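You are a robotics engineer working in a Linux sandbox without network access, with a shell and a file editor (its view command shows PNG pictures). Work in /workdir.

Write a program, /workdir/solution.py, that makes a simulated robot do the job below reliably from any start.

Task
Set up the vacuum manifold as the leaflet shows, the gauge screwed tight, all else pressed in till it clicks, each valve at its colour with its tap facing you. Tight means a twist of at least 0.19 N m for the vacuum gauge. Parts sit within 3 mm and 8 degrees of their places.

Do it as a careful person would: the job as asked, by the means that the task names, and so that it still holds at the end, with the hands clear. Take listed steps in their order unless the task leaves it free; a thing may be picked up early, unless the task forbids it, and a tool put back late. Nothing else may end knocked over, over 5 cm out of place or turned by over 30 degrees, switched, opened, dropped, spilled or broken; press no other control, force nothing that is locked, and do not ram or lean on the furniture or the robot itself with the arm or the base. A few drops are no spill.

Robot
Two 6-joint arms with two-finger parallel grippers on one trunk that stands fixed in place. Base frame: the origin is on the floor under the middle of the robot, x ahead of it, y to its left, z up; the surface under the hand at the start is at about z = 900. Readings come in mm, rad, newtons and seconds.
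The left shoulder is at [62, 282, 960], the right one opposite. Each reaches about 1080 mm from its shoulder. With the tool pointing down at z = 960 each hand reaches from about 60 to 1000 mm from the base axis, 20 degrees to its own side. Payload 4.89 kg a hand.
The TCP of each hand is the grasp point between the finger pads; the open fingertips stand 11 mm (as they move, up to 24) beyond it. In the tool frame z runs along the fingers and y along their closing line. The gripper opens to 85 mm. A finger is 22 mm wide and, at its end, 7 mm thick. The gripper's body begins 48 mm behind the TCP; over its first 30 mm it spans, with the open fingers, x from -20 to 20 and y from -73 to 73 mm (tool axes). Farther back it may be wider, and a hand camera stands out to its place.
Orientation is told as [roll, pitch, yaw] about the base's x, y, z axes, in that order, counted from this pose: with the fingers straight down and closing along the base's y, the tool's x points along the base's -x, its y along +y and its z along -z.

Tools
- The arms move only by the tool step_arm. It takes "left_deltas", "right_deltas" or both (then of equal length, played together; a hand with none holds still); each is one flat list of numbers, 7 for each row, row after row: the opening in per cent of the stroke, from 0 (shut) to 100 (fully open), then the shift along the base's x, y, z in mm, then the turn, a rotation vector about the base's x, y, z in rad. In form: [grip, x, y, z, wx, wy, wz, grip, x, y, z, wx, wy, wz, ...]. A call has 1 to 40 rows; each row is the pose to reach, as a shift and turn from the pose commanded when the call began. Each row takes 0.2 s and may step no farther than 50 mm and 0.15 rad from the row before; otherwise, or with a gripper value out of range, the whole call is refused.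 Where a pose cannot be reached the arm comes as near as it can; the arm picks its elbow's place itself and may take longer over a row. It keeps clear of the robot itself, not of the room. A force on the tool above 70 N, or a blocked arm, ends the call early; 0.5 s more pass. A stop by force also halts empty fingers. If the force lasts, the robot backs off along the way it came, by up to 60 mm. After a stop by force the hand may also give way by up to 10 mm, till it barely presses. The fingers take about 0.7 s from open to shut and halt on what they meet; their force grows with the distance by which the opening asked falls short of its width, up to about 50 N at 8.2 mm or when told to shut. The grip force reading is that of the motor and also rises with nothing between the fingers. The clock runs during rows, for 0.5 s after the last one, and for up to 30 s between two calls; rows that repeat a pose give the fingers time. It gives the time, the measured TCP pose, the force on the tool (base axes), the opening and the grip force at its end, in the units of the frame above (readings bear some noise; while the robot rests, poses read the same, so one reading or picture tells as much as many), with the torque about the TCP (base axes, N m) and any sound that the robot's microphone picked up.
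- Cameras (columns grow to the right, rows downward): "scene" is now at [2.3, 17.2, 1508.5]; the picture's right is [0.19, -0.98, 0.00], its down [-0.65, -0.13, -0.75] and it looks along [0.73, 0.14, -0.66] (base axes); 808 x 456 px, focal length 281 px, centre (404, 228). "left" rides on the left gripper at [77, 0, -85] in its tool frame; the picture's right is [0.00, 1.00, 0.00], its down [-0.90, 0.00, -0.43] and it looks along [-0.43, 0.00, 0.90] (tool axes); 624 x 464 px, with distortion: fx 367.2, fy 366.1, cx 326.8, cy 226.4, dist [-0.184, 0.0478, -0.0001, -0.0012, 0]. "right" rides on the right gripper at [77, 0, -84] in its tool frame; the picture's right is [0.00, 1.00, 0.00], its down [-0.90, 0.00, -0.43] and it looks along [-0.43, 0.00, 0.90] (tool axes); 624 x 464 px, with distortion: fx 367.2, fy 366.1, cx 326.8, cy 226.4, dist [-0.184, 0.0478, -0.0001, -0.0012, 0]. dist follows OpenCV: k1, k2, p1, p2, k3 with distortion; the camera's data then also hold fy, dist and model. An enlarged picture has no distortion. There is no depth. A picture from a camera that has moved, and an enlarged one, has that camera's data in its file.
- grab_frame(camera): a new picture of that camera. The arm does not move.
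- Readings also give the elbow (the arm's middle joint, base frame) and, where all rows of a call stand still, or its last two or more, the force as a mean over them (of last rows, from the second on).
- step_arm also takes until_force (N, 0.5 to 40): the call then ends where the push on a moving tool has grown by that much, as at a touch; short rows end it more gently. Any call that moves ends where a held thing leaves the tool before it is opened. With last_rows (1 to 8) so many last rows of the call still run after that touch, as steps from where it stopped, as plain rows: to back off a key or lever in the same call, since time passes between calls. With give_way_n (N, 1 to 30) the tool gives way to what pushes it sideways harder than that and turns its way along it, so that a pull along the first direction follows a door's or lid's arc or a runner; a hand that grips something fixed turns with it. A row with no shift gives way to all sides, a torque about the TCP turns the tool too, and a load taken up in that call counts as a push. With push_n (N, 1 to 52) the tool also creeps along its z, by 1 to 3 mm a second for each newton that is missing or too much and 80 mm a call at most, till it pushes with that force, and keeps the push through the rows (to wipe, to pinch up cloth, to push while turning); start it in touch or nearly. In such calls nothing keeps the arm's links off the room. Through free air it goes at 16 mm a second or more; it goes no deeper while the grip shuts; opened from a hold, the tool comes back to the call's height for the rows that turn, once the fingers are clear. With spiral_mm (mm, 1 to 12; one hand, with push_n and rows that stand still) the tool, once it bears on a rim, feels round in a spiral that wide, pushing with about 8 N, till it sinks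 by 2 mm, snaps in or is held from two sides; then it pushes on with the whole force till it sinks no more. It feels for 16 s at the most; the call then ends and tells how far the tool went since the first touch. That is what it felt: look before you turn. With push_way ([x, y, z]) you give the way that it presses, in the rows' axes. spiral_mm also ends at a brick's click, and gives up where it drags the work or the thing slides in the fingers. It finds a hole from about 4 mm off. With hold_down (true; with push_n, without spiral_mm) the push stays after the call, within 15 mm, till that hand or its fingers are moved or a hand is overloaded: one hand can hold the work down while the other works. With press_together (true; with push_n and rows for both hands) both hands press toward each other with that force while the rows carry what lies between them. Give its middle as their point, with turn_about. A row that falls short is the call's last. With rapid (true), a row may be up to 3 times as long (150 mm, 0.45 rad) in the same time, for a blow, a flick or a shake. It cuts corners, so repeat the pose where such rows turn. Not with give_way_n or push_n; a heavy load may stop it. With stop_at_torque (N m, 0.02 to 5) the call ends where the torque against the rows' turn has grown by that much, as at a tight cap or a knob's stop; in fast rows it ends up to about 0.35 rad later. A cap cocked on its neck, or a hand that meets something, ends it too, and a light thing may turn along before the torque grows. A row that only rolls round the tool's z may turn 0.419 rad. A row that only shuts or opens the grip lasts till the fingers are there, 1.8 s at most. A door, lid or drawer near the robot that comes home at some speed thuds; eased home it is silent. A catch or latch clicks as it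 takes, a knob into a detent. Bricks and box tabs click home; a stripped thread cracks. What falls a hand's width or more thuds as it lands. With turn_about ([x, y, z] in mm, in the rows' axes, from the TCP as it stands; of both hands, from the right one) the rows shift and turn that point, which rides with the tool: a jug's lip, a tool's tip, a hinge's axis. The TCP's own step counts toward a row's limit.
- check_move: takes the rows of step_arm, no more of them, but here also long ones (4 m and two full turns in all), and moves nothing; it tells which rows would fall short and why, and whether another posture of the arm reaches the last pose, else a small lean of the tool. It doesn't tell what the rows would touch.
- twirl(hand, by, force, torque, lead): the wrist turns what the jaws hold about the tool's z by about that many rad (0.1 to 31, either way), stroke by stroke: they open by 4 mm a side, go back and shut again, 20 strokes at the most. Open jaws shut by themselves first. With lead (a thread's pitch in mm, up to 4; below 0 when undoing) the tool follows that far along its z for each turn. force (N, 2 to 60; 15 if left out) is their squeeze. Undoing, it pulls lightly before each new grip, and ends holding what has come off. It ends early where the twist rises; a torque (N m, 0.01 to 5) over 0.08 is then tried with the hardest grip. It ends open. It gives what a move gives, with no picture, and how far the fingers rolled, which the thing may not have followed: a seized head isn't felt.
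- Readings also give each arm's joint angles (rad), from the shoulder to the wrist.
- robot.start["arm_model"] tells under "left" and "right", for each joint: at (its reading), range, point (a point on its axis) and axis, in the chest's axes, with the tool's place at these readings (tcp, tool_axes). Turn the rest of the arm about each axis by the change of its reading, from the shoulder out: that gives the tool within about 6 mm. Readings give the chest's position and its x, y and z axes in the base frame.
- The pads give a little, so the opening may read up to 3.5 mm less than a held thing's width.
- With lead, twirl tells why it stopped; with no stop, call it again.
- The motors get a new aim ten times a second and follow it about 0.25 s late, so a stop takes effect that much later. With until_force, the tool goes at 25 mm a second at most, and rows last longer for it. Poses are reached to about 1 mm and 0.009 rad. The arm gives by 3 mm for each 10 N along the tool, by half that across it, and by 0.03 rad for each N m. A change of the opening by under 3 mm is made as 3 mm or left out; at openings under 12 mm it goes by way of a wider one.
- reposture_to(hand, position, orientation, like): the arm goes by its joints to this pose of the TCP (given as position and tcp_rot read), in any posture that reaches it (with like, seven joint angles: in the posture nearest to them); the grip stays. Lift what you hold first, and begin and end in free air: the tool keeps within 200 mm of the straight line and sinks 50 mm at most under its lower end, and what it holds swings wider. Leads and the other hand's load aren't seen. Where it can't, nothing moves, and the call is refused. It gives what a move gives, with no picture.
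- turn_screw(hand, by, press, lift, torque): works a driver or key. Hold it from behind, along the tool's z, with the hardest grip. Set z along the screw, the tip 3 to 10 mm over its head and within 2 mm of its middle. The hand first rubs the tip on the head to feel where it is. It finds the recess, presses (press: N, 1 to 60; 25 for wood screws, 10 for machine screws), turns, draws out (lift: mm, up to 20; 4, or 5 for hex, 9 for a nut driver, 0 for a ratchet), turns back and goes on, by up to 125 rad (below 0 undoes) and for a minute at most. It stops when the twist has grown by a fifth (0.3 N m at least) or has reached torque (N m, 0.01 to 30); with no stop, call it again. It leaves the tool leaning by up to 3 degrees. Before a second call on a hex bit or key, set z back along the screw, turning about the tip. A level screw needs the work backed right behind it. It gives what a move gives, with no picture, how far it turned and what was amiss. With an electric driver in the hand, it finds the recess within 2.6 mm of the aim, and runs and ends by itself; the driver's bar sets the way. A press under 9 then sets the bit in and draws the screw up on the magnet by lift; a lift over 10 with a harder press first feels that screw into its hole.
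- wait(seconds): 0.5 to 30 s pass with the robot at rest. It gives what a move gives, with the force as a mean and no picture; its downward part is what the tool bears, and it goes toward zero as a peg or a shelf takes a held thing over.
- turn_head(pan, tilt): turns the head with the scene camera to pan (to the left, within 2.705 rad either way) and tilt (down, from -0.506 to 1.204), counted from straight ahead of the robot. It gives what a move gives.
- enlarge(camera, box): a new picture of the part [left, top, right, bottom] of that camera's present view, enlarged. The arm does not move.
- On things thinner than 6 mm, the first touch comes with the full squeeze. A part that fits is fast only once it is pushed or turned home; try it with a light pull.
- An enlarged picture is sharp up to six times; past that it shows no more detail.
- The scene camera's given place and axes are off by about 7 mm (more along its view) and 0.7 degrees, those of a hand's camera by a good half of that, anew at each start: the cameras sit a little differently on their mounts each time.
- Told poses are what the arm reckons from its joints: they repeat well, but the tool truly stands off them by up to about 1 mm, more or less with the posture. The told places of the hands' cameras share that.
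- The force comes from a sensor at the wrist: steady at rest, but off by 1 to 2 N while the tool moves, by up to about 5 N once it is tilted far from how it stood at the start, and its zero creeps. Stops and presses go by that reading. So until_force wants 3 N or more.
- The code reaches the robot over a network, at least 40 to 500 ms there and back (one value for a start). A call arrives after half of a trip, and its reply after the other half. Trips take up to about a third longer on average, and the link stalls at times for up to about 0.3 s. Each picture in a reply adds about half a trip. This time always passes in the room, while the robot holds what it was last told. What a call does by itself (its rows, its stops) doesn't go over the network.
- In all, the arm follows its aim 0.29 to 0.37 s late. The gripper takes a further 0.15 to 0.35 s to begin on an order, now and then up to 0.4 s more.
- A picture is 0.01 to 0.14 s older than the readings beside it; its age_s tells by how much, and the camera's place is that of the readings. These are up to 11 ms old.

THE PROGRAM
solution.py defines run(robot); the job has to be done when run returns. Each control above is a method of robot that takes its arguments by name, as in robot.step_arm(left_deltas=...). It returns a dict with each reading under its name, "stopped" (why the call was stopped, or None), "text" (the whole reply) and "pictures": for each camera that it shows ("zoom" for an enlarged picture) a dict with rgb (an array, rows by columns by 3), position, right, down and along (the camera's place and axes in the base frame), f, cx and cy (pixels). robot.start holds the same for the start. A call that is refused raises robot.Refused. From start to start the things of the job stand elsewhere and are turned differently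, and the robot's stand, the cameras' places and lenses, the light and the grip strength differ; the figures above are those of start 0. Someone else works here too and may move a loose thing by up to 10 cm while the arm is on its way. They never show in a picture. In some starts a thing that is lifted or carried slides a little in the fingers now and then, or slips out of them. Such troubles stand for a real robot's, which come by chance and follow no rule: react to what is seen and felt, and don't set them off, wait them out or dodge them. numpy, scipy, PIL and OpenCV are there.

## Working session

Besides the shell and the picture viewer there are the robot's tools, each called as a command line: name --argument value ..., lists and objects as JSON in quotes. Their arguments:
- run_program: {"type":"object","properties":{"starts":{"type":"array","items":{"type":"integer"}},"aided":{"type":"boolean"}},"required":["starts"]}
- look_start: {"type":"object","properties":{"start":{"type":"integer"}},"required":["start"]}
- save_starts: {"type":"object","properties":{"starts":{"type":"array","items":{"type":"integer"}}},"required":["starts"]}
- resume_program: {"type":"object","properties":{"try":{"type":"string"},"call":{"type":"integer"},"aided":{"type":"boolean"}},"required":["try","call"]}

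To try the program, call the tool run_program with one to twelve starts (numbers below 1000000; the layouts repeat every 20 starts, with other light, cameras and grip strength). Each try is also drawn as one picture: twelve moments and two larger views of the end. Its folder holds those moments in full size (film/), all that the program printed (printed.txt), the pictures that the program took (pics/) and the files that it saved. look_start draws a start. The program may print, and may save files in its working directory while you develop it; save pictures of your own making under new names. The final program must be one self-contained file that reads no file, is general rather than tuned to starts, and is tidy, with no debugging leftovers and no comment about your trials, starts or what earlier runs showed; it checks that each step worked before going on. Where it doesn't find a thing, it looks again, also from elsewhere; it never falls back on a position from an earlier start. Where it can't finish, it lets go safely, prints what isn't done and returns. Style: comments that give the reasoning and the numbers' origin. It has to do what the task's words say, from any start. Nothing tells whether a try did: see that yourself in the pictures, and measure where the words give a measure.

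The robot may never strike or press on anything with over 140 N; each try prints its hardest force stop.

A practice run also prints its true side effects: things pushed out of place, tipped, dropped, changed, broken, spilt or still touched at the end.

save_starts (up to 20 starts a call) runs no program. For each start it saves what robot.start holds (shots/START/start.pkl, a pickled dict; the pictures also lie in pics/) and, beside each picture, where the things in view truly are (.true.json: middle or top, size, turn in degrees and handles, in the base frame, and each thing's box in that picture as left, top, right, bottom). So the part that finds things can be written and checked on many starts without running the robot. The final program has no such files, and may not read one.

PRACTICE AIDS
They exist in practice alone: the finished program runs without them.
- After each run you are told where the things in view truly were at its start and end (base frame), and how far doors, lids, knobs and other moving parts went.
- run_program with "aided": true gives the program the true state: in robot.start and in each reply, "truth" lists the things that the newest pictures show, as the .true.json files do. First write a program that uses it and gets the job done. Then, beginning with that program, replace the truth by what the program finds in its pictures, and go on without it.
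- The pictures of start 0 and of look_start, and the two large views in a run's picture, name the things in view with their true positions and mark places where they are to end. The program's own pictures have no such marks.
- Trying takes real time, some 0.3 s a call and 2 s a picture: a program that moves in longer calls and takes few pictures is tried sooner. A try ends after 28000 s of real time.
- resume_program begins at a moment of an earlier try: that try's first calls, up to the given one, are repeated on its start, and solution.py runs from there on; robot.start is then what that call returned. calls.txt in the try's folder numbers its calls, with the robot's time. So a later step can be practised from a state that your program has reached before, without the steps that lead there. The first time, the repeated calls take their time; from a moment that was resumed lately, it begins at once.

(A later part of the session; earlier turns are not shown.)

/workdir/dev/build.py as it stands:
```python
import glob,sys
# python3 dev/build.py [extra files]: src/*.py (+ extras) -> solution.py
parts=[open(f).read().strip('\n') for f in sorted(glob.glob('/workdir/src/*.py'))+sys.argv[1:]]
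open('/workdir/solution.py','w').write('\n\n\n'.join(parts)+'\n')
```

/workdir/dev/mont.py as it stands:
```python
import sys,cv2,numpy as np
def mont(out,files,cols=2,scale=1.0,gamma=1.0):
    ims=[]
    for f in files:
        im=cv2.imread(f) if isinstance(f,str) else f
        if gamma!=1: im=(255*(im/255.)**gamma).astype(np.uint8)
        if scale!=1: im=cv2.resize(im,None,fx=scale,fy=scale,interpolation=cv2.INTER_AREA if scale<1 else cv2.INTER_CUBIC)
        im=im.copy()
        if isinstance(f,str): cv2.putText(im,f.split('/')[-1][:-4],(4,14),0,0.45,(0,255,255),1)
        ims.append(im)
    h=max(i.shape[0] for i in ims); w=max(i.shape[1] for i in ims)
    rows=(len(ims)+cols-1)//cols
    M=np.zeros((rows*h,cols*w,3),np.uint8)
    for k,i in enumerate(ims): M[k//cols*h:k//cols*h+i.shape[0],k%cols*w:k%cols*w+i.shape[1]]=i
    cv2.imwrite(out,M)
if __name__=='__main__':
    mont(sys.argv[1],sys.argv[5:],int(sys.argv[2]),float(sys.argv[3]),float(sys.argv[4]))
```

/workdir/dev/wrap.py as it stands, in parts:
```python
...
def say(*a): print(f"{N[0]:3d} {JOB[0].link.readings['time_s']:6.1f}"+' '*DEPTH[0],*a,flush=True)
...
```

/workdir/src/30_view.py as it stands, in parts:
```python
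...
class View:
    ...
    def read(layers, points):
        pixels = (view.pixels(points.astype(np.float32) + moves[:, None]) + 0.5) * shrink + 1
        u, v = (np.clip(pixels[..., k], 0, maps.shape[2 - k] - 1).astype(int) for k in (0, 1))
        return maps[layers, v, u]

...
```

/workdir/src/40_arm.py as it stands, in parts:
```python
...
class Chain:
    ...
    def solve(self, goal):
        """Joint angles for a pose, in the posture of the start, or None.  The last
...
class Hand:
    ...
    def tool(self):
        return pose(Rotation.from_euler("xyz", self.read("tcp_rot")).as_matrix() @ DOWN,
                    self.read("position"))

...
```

run_program --starts '[61,62,63,64,65,66,67,68,69,70,71,72]'

```text
start 61: the program ran to its end; ended at 831 s after 400 calls; force stops 1, the hardest at 70 N; side effects: none; picture: runs/032_start61/film.png
truly, at the start (base frame, mm): vacuum gauge middle [757.0, -298.0, 950.0], turned -90.0 degrees; luer stopper middle [664.0, 447.0, 911.0], turned 16.0 degrees; luer stopper middle [789.0, 50.0, 911.0], turned -91.0 degrees; red luer valve middle [787.0, 360.0, 931.0], turned -90.0 degrees; yellow luer valve middle [644.0, 382.0, 912.0], turned 16.0 degrees; green luer valve middle [787.0, 415.0, 931.0], turned -90.0 degrees; blue luer valve middle [642.0, 287.0, 912.0], turned 41.0 degrees; binding column middle [722.0, -190.0, 942.0], turned -90.0 degrees; binding column middle [722.0, -240.0, 942.0], turned -90.0 degrees; binding column middle [792.0, -190.0, 942.0], turned -90.0 degrees; binding column middle [792.0, -240.0, 942.0], turned -90.0 degrees; column holder middle [757.0, -240.0, 921.0], turned -90.0 degrees; vacuum manifold middle [707.0, 58.0, 934.0], turned -90.0 degrees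; manifold tray middle [757.0, 60.0, 906.0], turned -90.0 degrees
truly, at the end (base frame, mm): vacuum gauge middle [711.0, -55.0, 977.0], turned -90.0 degrees; luer stopper middle [711.0, -6.0, 969.0], turned -105.0 degrees; luer stopper middle [711.0, 114.0, 969.0], turned -79.0 degrees; red luer valve middle [707.0, 194.0, 975.0], turned -91.0 degrees; yellow luer valve middle [707.0, 154.0, 975.0], turned -90.0 degrees; green luer valve middle [707.0, 74.0, 976.0], turned -88.0 degrees; blue luer valve middle [707.0, 34.0, 975.0], turned -89.0 degrees; binding column middle [711.0, 194.0, 1022.0], turned -90.0 degrees; binding column middle [711.0, 34.0, 1022.0], turned -90.0 degrees; binding column middle [711.0, 74.0, 1022.0], turned -90.0 degrees; binding column middle [711.0, 154.0, 1022.0], turned -60.0 degrees
truly, parts that move: rear unit fourth drawer slides from 0 (shut) to 300 (open) mm: 0 at the start, 0 to 0 on the way, 0 at the end; film box flap turns from 0 (shut) to 120 (open) degrees: 16 at the start, 16 to 16 on the way, 16 at the end

start 62: the program ran to its end; ended at 1458 s after 701 calls; force stops 0; side effects: none; picture: runs/032_start62/film.png
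truly, at the start (base frame, mm): vacuum gauge middle [807.0, -248.0, 950.0], turned -90.0 degrees; luer stopper middle [897.0, 372.0, 911.0], turned 74.0 degrees; luer stopper middle [835.0, 73.0, 911.0], turned -40.0 degrees; red luer valve middle [819.0, 316.0, 912.0], turned -135.0 degrees; yellow luer valve middle [679.0, 452.0, 912.0], turned -21.0 degrees; green luer valve middle [814.0, 505.0, 912.0], turned -112.0 degrees; blue luer valve middle [728.0, 367.0, 912.0], turned 83.0 degrees; binding column middle [772.0, -140.0, 942.0], turned -90.0 degrees; binding column middle [772.0, -190.0, 942.0], turned -90.0 degrees; binding column middle [842.0, -140.0, 942.0], turned -90.0 degrees; binding column middle [842.0, -190.0, 942.0], turned -90.0 degrees; column holder middle [807.0, -190.0, 921.0], turned -90.0 degrees; vacuum manifold middle [757.0, 108.0, 934.0], turned -90.0 degrees
truly, at the end (base frame, mm): vacuum gauge middle [762.0, -4.0, 977.0], turned -90.0 degrees; luer stopper middle [761.0, 165.0, 969.0], turned -92.0 degrees; luer stopper middle [762.0, 45.0, 969.0], turned -125.0 degrees; red luer valve middle [757.0, 245.0, 975.0], turned -89.0 degrees; yellow luer valve middle [757.0, 205.0, 976.0], turned -92.0 degrees; green luer valve middle [757.0, 125.0, 975.0], turned -90.0 degrees; blue luer valve middle [757.0, 85.0, 976.0], turned -89.0 degrees; binding column middle [761.0, 245.0, 1022.0], turned -59.0 degrees; binding column middle [762.0, 85.0, 1022.0], turned -90.0 degrees; binding column middle [761.0, 125.0, 1022.0], turned -90.0 degrees; binding column middle [761.0, 205.0, 1022.0], turned -45.0 degrees
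truly, parts that move: rear unit fourth drawer slides from 0 (shut) to 300 (open) mm: 0 at the start, 0 to 0 on the way, 0 at the end; film box flap turns from 0 (shut) to 120 (open) degrees: 16 at the start, 16 to 16 on the way, 16 at the end
With the stopper in port 3: the stopper isn't where it was.
With the stopper in port 6: the fingers met something beside the stopper.
With the stopper in port 6: the fingers met something beside the stopper.
With the stopper in port 6: the fingers met something beside the stopper.
With the stopper in port 6: the fingers met something beside the stopper.
With the valve in port 2: the left arm was stopped: stopped in row 8 (left hand): the held thing left the tool; the commanded pose is now the measured one.

start 63: the program ran to its end; ended at 1090 s after 441 calls; force stops 0; side effects: none; picture: runs/032_start63/film.png
truly, at the start (base frame, mm): vacuum gauge middle [757.0, -198.0, 950.0], turned -90.0 degrees; luer stopper middle [877.0, 452.0, 911.0], turned -121.0 degrees; luer stopper middle [823.0, 442.0, 911.0], turned -8.0 degrees; red luer valve middle [851.0, 358.0, 912.0], turned -59.0 degrees; yellow luer valve middle [718.0, 515.0, 931.0], turned -90.0 degrees; green luer valve middle [842.0, 518.0, 912.0], turned 132.0 degrees; blue luer valve middle [690.0, 452.0, 917.0], turned -144.0 degrees; binding column middle [722.0, -90.0, 942.0], turned -90.0 degrees; binding column middle [722.0, -140.0, 942.0], turned -90.0 degrees; binding column middle [792.0, -90.0, 942.0], turned -90.0 degrees; binding column middle [792.0, -140.0, 942.0], turned -90.0 degrees; vacuum manifold middle [707.0, 158.0, 934.0], turned -90.0 degrees
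truly, at the end (base frame, mm): vacuum gauge middle [710.0, 46.0, 977.0], turned -90.0 degrees; luer stopper middle [710.0, 95.0, 969.0], turned -123.0 degrees; luer stopper middle [711.0, 215.0, 969.0], turned -104.0 degrees; red luer valve middle [707.0, 295.0, 975.0], turned -89.0 degrees; yellow luer valve middle [707.0, 255.0, 975.0], turned -90.0 degrees; green luer valve middle [706.0, 175.0, 975.0], turned -88.0 degrees; blue luer valve middle [706.0, 135.0, 975.0], turned -86.0 degrees; binding column middle [712.0, 295.0, 1022.0], turned -44.0 degrees; binding column middle [711.0, 135.0, 1022.0], turned -90.0 degrees; binding column middle [711.0, 175.0, 1022.0], turned -90.0 degrees; binding column middle [711.0, 255.0, 1022.0], turned -45.0 degrees
truly, parts that move: rear unit fourth drawer slides from 0 (shut) to 300 (open) mm: 0 at the start, 0 to 0 on the way, 0 at the end; film box flap turns from 0 (shut) to 120 (open) degrees: 16 at the start, 16 to 16 on the way, 16 at the end

start 64: the program ran to its end; ended at 962 s after 457 calls; force stops 0; side effects: none; picture: runs/032_start64/film.png
truly, at the start (base frame, mm): vacuum gauge middle [707.0, -298.0, 950.0], turned -90.0 degrees; luer stopper middle [827.0, 0.0, 911.0], turned -125.0 degrees; luer stopper middle [836.0, 359.0, 911.0], turned 136.0 degrees; red luer valve middle [826.0, 293.0, 912.0], turned 1.0 degrees; yellow luer valve middle [681.0, 454.0, 912.0], turned 91.0 degrees; green luer valve middle [812.0, 465.0, 916.0], turned -65.0 degrees; blue luer valve middle [667.0, 360.0, 931.0], turned -90.0 degrees; binding column middle [672.0, -190.0, 942.0], turned -90.0 degrees; binding column middle [672.0, -240.0, 942.0], turned -90.0 degrees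; binding column middle [742.0, -190.0, 942.0], turned -90.0 degrees; binding column middle [742.0, -240.0, 942.0], turned -90.0 degrees; valve holder middle [707.0, 360.0, 912.0], turned -90.0 degrees; vacuum manifold middle [657.0, 58.0, 934.0], turned -90.0 degrees; column holder middle [707.0, -240.0, 921.0], turned -90.0 degrees; manifold tray middle [707.0, 60.0, 906.0], turned -90.0 degrees
truly, at the end (base frame, mm): vacuum gauge middle [660.0, -54.0, 977.0], turned -90.0 degrees; luer stopper middle [660.0, -5.0, 969.0], turned -104.0 degrees; luer stopper middle [661.0, 115.0, 969.0], turned -89.0 degrees; red luer valve middle [657.0, 195.0, 975.0], turned -90.0 degrees; yellow luer valve middle [657.0, 155.0, 975.0], turned -89.0 degrees; green luer valve middle [656.0, 75.0, 975.0], turned -90.0 degrees; blue luer valve middle [656.0, 35.0, 975.0], turned -90.0 degrees; binding column middle [661.0, 195.0, 1022.0], turned -75.0 degrees; binding column middle [661.0, 35.0, 1022.0], turned -90.0 degrees; binding column middle [661.0, 75.0, 1022.0], turned -90.0 degrees; binding column middle [661.0, 155.0, 1022.0], turned -120.0 degrees; valve holder middle [707.0, 360.0, 912.0], turned -90.0 degrees; column holder middle [707.0, -240.0, 921.0], turned -90.0 degrees
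truly, parts that move: rear unit fourth drawer slides from 0 (shut) to 300 (open) mm: 0 at the start, 0 to 0 on the way, 0 at the end

start 65: the program ran to its end; ended at 868 s after 422 calls; force stops 0; side effects: none; picture: runs/032_start65/film.png
truly, at the start (base frame, mm): vacuum gauge middle [707.0, -248.0, 950.0], turned -90.0 degrees; luer stopper middle [770.0, 35.0, 911.0], turned -121.0 degrees; luer stopper middle [743.0, 134.0, 911.0], turned -3.0 degrees; red luer valve middle [737.0, 410.0, 931.0], turned -90.0 degrees; yellow luer valve middle [627.0, 486.0, 912.0], turned 5.0 degrees; green luer valve middle [742.0, 513.0, 916.0], turned -138.0 degrees; blue luer valve middle [607.0, 431.0, 912.0], turned 154.0 degrees; binding column middle [672.0, -140.0, 942.0], turned -90.0 degrees; binding column middle [672.0, -190.0, 942.0], turned -90.0 degrees; binding column middle [742.0, -140.0, 942.0], turned -90.0 degrees; binding column middle [742.0, -190.0, 942.0], turned -90.0 degrees; vacuum manifold middle [657.0, 108.0, 934.0], turned -90.0 degrees; manifold tray middle [707.0, 110.0, 906.0], turned -90.0 degrees; valve holder middle [707.0, 410.0, 912.0], turned -90.0 degrees
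truly, at the end (base frame, mm): vacuum gauge middle [661.0, -4.0, 977.0], turned -90.0 degrees; luer stopper middle [662.0, 165.0, 969.0], turned -101.0 degrees; luer stopper middle [661.0, 45.0, 969.0], turned -87.0 degrees; red luer valve middle [658.0, 245.0, 975.0], turned -90.0 degrees; yellow luer valve middle [658.0, 204.0, 975.0], turned -89.0 degrees; green luer valve middle [657.0, 125.0, 975.0], turned -90.0 degrees; blue luer valve middle [657.0, 84.0, 976.0], turned -88.0 degrees; binding column middle [662.0, 245.0, 1022.0], turned -91.0 degrees; binding column middle [662.0, 85.0, 1022.0], turned -91.0 degrees; binding column middle [662.0, 125.0, 1022.0], turned -90.0 degrees; binding column middle [662.0, 205.0, 1022.0], turned -61.0 degrees; valve holder middle [707.0, 410.0, 912.0], turned -90.0 degrees
truly, parts that move: rear unit fourth drawer slides from 0 (shut) to 300 (open) mm: 0 at the start, 0 to 0 on the way, 0 at the end; film box flap turns from 0 (shut) to 120 (open) degrees: 16 at the start, 16 to 16 on the way, 16 at the end

start 66: the program ran to its end; ended at 1004 s after 475 calls; force stops 0; side effects: none; picture: runs/032_start66/film.png
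truly, at the start (base frame, mm): vacuum gauge middle [707.0, -298.0, 950.0], turned -90.0 degrees; luer stopper middle [580.0, 365.0, 911.0], turned -143.0 degrees; luer stopper middle [831.0, 325.0, 911.0], turned -14.0 degrees; red luer valve middle [778.0, 387.0, 912.0], turned 175.0 degrees; yellow luer valve middle [632.0, 466.0, 916.0], turned -64.0 degrees; green luer valve middle [759.0, 452.0, 912.0], turned 112.0 degrees; blue luer valve middle [624.0, 299.0, 912.0], turned 148.0 degrees; binding column middle [672.0, -190.0, 942.0], turned -90.0 degrees; binding column middle [672.0, -240.0, 942.0], turned -90.0 degrees; binding column middle [742.0, -190.0, 942.0], turned -90.0 degrees; binding column middle [742.0, -240.0, 942.0], turned -90.0 degrees; vacuum manifold middle [657.0, 58.0, 934.0], turned -90.0 degrees; valve holder middle [707.0, 360.0, 912.0], turned -90.0 degrees; manifold tray middle [707.0, 60.0, 906.0], turned -90.0 degrees; column holder middle [707.0, -240.0, 921.0], turned -90.0 degrees
truly, at the end (base frame, mm): vacuum gauge middle [661.0, -54.0, 977.0], turned -90.0 degrees; luer stopper middle [661.0, -5.0, 969.0], turned -105.0 degrees; luer stopper middle [661.0, 115.0, 969.0], turned -76.0 degrees; red luer valve middle [657.0, 195.0, 976.0], turned -88.0 degrees; yellow luer valve middle [657.0, 155.0, 976.0], turned -86.0 degrees; green luer valve middle [657.0, 75.0, 975.0], turned -89.0 degrees; blue luer valve middle [656.0, 35.0, 975.0], turned -87.0 degrees; binding column middle [661.0, 195.0, 1022.0], turned -91.0 degrees; binding column middle [661.0, 35.0, 1022.0], turned -90.0 degrees; binding column middle [661.0, 155.0, 1022.0], turned -61.0 degrees; binding column middle [661.0, 75.0, 1022.0], turned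 -91.0 degrees; valve holder middle [707.0, 360.0, 912.0], turned -90.0 degrees; column holder middle [707.0, -240.0, 921.0], turned -90.0 degrees
truly, parts that move: rear unit fourth drawer slides from 0 (shut) to 300 (open) mm: 0 at the start, 0 to 0 on the way, 0 at the end

start 67: the program ran to its end; ended at 870 s after 425 calls; force stops 0; side effects: none; picture: runs/032_start67/film.png
truly, at the start (base frame, mm): vacuum gauge middle [657.0, -298.0, 950.0], turned -90.0 degrees; luer stopper middle [567.0, 298.0, 911.0], turned 95.0 degrees; luer stopper middle [776.0, 322.0, 911.0], turned 49.0 degrees; red luer valve middle [687.0, 266.0, 912.0], turned -69.0 degrees; yellow luer valve middle [632.0, 452.0, 912.0], turned -57.0 degrees; green luer valve middle [734.0, 413.0, 912.0], turned 149.0 degrees; blue luer valve middle [617.0, 360.0, 931.0], turned -90.0 degrees; binding column middle [622.0, -190.0, 942.0], turned -90.0 degrees; binding column middle [622.0, -240.0, 942.0], turned -90.0 degrees; binding column middle [692.0, -190.0, 942.0], turned -90.0 degrees; binding column middle [692.0, -240.0, 942.0], turned -90.0 degrees; vacuum manifold middle [607.0, 58.0, 934.0], turned -90.0 degrees; valve holder middle [657.0, 360.0, 912.0], turned -90.0 degrees; manifold tray middle [657.0, 60.0, 906.0], turned -90.0 degrees
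truly, at the end (base frame, mm): vacuum gauge middle [610.0, -54.0, 977.0], turned -90.0 degrees; luer stopper middle [611.0, 115.0, 969.0], turned -121.0 degrees; luer stopper middle [611.0, -5.0, 969.0], turned 104.0 degrees; red luer valve middle [607.0, 195.0, 975.0], turned -90.0 degrees; yellow luer valve middle [607.0, 155.0, 975.0], turned -89.0 degrees; green luer valve middle [606.0, 75.0, 975.0], turned -91.0 degrees; blue luer valve middle [606.0, 35.0, 975.0], turned -90.0 degrees; binding column middle [611.0, 195.0, 1022.0], turned -91.0 degrees; binding column middle [611.0, 35.0, 1022.0], turned -91.0 degrees; binding column middle [611.0, 75.0, 1022.0], turned -91.0 degrees; binding column middle [611.0, 155.0, 1022.0], turned -61.0 degrees; valve holder middle [657.0, 360.0, 912.0], turned -90.0 degrees; column holder middle [657.0, -240.0, 921.0], turned -90.0 degrees
truly, parts that move: rear unit fourth drawer slides from 0 (shut) to 300 (open) mm: 0 at the start, 0 to 0 on the way, 0 at the end

start 68: the program ran to its end; ended at 1090 s after 502 calls; force stops 0; side effects: none; picture: runs/032_start68/film.png
truly, at the start (base frame, mm): vacuum gauge middle [807.0, -248.0, 950.0], turned -90.0 degrees; luer stopper middle [857.0, 87.0, 911.0], turned -112.0 degrees; luer stopper middle [786.0, 504.0, 911.0], turned 64.0 degrees; red luer valve middle [835.0, 305.0, 912.0], turned -52.0 degrees; yellow luer valve middle [695.0, 453.0, 912.0], turned -91.0 degrees; green luer valve middle [880.0, 438.0, 912.0], turned 177.0 degrees; blue luer valve middle [729.0, 300.0, 912.0], turned 33.0 degrees; binding column middle [772.0, -140.0, 942.0], turned -90.0 degrees; binding column middle [772.0, -190.0, 942.0],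 turned -90.0 degrees; binding column middle [842.0, -140.0, 942.0], turned -90.0 degrees; binding column middle [842.0, -190.0, 942.0], turned -90.0 degrees
truly, at the end (base frame, mm): vacuum gauge middle [761.0, -4.0, 977.0], turned -90.0 degrees; luer stopper middle [761.0, 165.0, 969.0], turned -126.0 degrees; luer stopper middle [761.0, 45.0, 969.0], turned 94.0 degrees; red luer valve middle [757.0, 245.0, 975.0], turned -90.0 degrees; yellow luer valve middle [757.0, 205.0, 975.0], turned -90.0 degrees; green luer valve middle [757.0, 125.0, 976.0], turned -90.0 degrees; blue luer valve middle [756.0, 85.0, 975.0], turned -90.0 degrees; binding column middle [762.0, 245.0, 1022.0], turned -60.0 degrees; binding column middle [761.0, 85.0, 1022.0], turned -101.0 degrees; binding column middle [761.0, 125.0, 1022.0], turned -90.0 degrees; binding column middle [761.0, 205.0, 1022.0], turned -46.0 degrees
truly, parts that move: rear unit fourth drawer slides from 0 (shut) to 300 (open) mm: 0 at the start, 0 to 0 on the way, 0 at the end; film box flap turns from 0 (shut) to 120 (open) degrees: 16 at the start, 16 to 16 on the way, 16 at the end
With the valve in port 4: the left arm was stopped: stopped in row 22 (left hand): the held thing left the tool; the commanded pose is now the measured one.

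start 69: the program ran to its end; ended at 824 s after 379 calls; force stops 0; side effects: none; picture: runs/032_start69/film.png
truly, at the start (base frame, mm): vacuum gauge middle [707.0, -298.0, 950.0], turned -90.0 degrees; luer stopper middle [765.0, 44.0, 911.0], turned 148.0 degrees; luer stopper middle [591.0, 287.0, 911.0], turned -165.0 degrees; red luer valve middle [782.0, 320.0, 912.0], turned 155.0 degrees; yellow luer valve middle [644.0, 446.0, 912.0], turned 155.0 degrees; green luer valve middle [798.0, 382.0, 912.0], turned 78.0 degrees; blue luer valve middle [684.0, 259.0, 912.0], turned 173.0 degrees; binding column middle [672.0, -190.0, 942.0], turned -90.0 degrees; binding column middle [672.0, -240.0, 942.0], turned -90.0 degrees; binding column middle [742.0, -190.0, 942.0], turned -90.0 degrees; binding column middle [742.0, -240.0, 942.0], turned -90.0 degrees; vacuum manifold middle [657.0, 58.0, 934.0], turned -90.0 degrees; valve holder middle [707.0, 360.0, 912.0], turned -90.0 degrees; column holder middle [707.0, -240.0, 921.0], turned -90.0 degrees; manifold tray middle [707.0, 60.0, 906.0], turned -90.0 degrees
truly, at the end (base frame, mm): vacuum gauge middle [661.0, -54.0, 977.0], turned -91.0 degrees; luer stopper middle [662.0, 115.0, 969.0], turned -50.0 degrees; luer stopper middle [661.0, -5.0, 969.0], turned -163.0 degrees; red luer valve middle [658.0, 195.0, 976.0], turned -90.0 degrees; yellow luer valve middle [496.0, -170.0, 912.0], turned -34.0 degrees; green luer valve middle [799.0, 382.0, 912.0], turned 78.0 degrees; blue luer valve middle [684.0, 259.0, 912.0], turned 173.0 degrees; binding column middle [672.0, -190.0, 942.0], turned -90.0 degrees; binding column middle [672.0, -240.0, 942.0],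 turned -90.0 degrees; binding column middle [742.0, -190.0, 942.0], turned -90.0 degrees; binding column middle [742.0, -240.0, 942.0], turned -90.0 degrees; column holder middle [707.0, -240.0, 921.0], turned -90.0 degrees; vacuum manifold middle [658.0, 58.0, 934.0], turned -90.0 degrees; rear unit fourth drawer middle [490.0, -300.0, 684.0], slid to 0.0 (shut 0.0, open 300.0); manifold tray middle [707.0, 60.0, 906.0], turned -90.0 degrees
truly, parts that move: rear unit fourth drawer slides from 0 (shut) to 300 (open) mm: 0 at the start, 0 to 0 on the way, 0 at the end; film box flap turns from 0 (shut) to 120 (open) degrees: 16 at the start, 16 to 16 on the way, 16 at the end
With the stopper in port 3: the fingers didn't shut on the stopper as they should.
With the stopper in port 6: the stopper isn't where it was.
With the valve in port 2: the left arm was stopped: stopped in row 15 (left hand): the held thing left the tool; the commanded pose is now the measured one.
With the valve in port 2: the left arm fell short of its goal.
With the valve in port 2: the left arm fell short of its goal.
With the valve in port 2: the left arm fell short of its goal.
With the valve in port 2: the left arm fell short of its goal.
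With the valve in port 2: the left arm fell short of its goal.
Stopped, as the valve in port 2 went wrong 6 times.  Not done: the valve in port 2, the valve in port 4, the valve in port 5, the column on valve 1, the column on valve 2, the column on valve 4, the column on valve 5.

start 70: the program ran to its end; ended at 1883 s after 735 calls; force stops 0; side effects: none; picture: runs/032_start70/film.png
truly, at the start (base frame, mm): vacuum gauge middle [757.0, -298.0, 950.0], turned -90.0 degrees; luer stopper middle [628.0, 366.0, 911.0], turned -59.0 degrees; luer stopper middle [717.0, 264.0, 911.0], turned -126.0 degrees; red luer valve middle [871.0, 376.0, 912.0], turned 14.0 degrees; yellow luer valve middle [750.0, 466.0, 916.0], turned -139.0 degrees; green luer valve middle [849.0, 463.0, 914.0], turned -136.0 degrees; blue luer valve middle [686.0, 389.0, 917.0], turned 175.0 degrees; binding column middle [722.0, -190.0, 942.0], turned -90.0 degrees; binding column middle [722.0, -240.0, 942.0], turned -90.0 degrees; binding column middle [792.0, -190.0, 942.0], turned -90.0 degrees; binding column middle [792.0, -240.0, 942.0], turned -90.0 degrees; vacuum manifold middle [707.0, 58.0, 934.0], turned -90.0 degrees
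truly, at the end (base frame, mm): vacuum gauge middle [711.0, -54.0, 977.0], turned -90.0 degrees; luer stopper middle [711.0, 115.0, 969.0], turned -17.0 degrees; luer stopper middle [711.0, -5.0, 969.0], turned -75.0 degrees; red luer valve middle [707.0, 195.0, 976.0], turned -89.0 degrees; yellow luer valve middle [534.0, 0.0, 913.0], turned 87.0 degrees; green luer valve middle [849.0, 463.0, 914.0], turned -136.0 degrees; blue luer valve middle [685.0, 389.0, 917.0], turned 174.0 degrees; binding column middle [722.0, -190.0, 942.0], turned -90.0 degrees; binding column middle [722.0, -240.0, 942.0], turned -90.0 degrees; binding column middle [792.0, -190.0, 942.0], turned -90.0 degrees; binding column middle [792.0, -240.0, 942.0], turned -90.0 degrees
truly, parts that move: rear unit fourth drawer slides from 0 (shut) to 300 (open) mm: 0 at the start, 0 to 0 on the way, 0 at the end; film box flap turns from 0 (shut) to 120 (open) degrees: 16 at the start, 16 to 16 on the way, 16 at the end
With the stopper in port 3: the right arm was stopped: stopped in row 6 (right hand): the held thing left the tool; the commanded pose is now the measured one.
With the stopper in port 3: the stopper isn't where it was.
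With the valve in port 2: the left arm was stopped: stopped in row 6 (left hand): the held thing left the tool; the commanded pose is now the measured one.
With the valve in port 2: the yellow valve isn't where it was.
With the valve in port 2: no yellow valve was found.
With the valve in port 2: no yellow valve was found.
With the valve in port 2: no yellow valve was found.
With the valve in port 2: no yellow valve was found.
Stopped, as the valve in port 2 went wrong 6 times.  Not done: the valve in port 2, the valve in port 4, the valve in port 5, the column on valve 1, the column on valve 2, the column on valve 4, the column on valve 5.

start 71: the program ran to its end; ended at 792 s after 392 calls; force stops 0; side effects: none; picture: runs/032_start71/film.png
truly, at the start (base frame, mm): vacuum gauge middle [757.0, -298.0, 950.0], turned -90.0 degrees; luer stopper middle [844.0, 402.0, 911.0], turned 49.0 degrees; luer stopper middle [798.0, 517.0, 907.0], turned 27.0 degrees; red luer valve middle [868.0, 313.0, 912.0], turned -149.0 degrees; yellow luer valve middle [717.0, 415.0, 931.0], turned -90.0 degrees; green luer valve middle [787.0, 415.0, 931.0], turned -90.0 degrees; blue luer valve middle [717.0, 360.0, 931.0], turned -90.0 degrees; binding column middle [722.0, -190.0, 942.0], turned -90.0 degrees; binding column middle [722.0, -240.0, 942.0], turned -90.0 degrees; binding column middle [792.0, -190.0, 942.0], turned -90.0 degrees; binding column middle [792.0, -240.0, 942.0], turned -90.0 degrees; vacuum manifold middle [707.0, 58.0, 934.0], turned -90.0 degrees; valve holder middle [757.0, 360.0, 912.0], turned -90.0 degrees
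truly, at the end (base frame, mm): vacuum gauge middle [711.0, -54.0, 977.0], turned -90.0 degrees; luer stopper middle [711.0, -5.0, 969.0], turned -75.0 degrees; luer stopper middle [711.0, 115.0, 969.0], turned 75.0 degrees; red luer valve middle [707.0, 195.0, 976.0], turned -90.0 degrees; yellow luer valve middle [707.0, 155.0, 976.0], turned -90.0 degrees; green luer valve middle [707.0, 75.0, 976.0], turned -90.0 degrees; blue luer valve middle [706.0, 35.0, 975.0], turned -91.0 degrees; binding column middle [711.0, 195.0, 1022.0], turned -91.0 degrees; binding column middle [711.0, 35.0, 1022.0], turned -91.0 degrees; binding column middle [711.0, 75.0, 1022.0], turned -91.0 degrees; binding column middle [711.0, 155.0, 1022.0], turned -60.0 degrees
truly, parts that move: rear unit fourth drawer slides from 0 (shut) to 300 (open) mm: 0 at the start, 0 to 0 on the way, 0 at the end; film box flap turns from 0 (shut) to 120 (open) degrees: 16 at the start, 16 to 16 on the way, 16 at the end

start 72: the program ran to its end; ended at 941 s after 447 calls; force stops 0; side effects: none; picture: runs/032_start72/film.png
truly, at the start (base frame, mm): vacuum gauge middle [757.0, -298.0, 950.0], turned -90.0 degrees; luer stopper middle [866.0, 23.0, 911.0], turned 68.0 degrees; luer stopper middle [644.0, 365.0, 911.0], turned 13.0 degrees; red luer valve middle [879.0, 334.0, 912.0], turned -93.0 degrees; yellow luer valve middle [732.0, 467.0, 916.0], turned -93.0 degrees; green luer valve middle [876.0, 453.0, 912.0], turned 131.0 degrees; blue luer valve middle [717.0, 360.0, 931.0], turned -90.0 degrees; binding column middle [722.0, -190.0, 942.0], turned -90.0 degrees; binding column middle [722.0, -240.0, 942.0], turned -90.0 degrees; binding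 column middle [792.0, -190.0, 942.0], turned -90.0 degrees; binding column middle [792.0, -240.0, 942.0], turned -90.0 degrees; vacuum manifold middle [707.0, 58.0, 934.0], turned -90.0 degrees; valve holder middle [757.0, 360.0, 912.0], turned -90.0 degrees; manifold tray middle [757.0, 60.0, 906.0], turned -90.0 degrees
truly, at the end (base frame, mm): vacuum gauge middle [713.0, -54.0, 977.0], turned -90.0 degrees; luer stopper middle [713.0, -5.0, 969.0], turned -82.0 degrees; luer stopper middle [712.0, 115.0, 969.0], turned -124.0 degrees; red luer valve middle [707.0, 195.0, 975.0], turned -90.0 degrees; yellow luer valve middle [707.0, 154.0, 975.0], turned -89.0 degrees; green luer valve middle [708.0, 74.0, 975.0], turned -89.0 degrees; blue luer valve middle [708.0, 35.0, 975.0], turned -90.0 degrees; binding column middle [711.0, 195.0, 1022.0], turned -75.0 degrees; binding column middle [712.0, 35.0, 1022.0], turned -90.0 degrees; binding column middle [712.0, 75.0, 1022.0], turned -90.0 degrees; binding column middle [712.0, 155.0, 1022.0], turned -27.0 degrees
truly, parts that move: rear unit fourth drawer slides from 0 (shut) to 300 (open) mm: 0 at the start, 0 to 0 on the way, 0 at the end; film box flap turns from 0 (shut) to 120 (open) degrees: 16 at the start, 16 to 16 on the way, 16 at the end
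```

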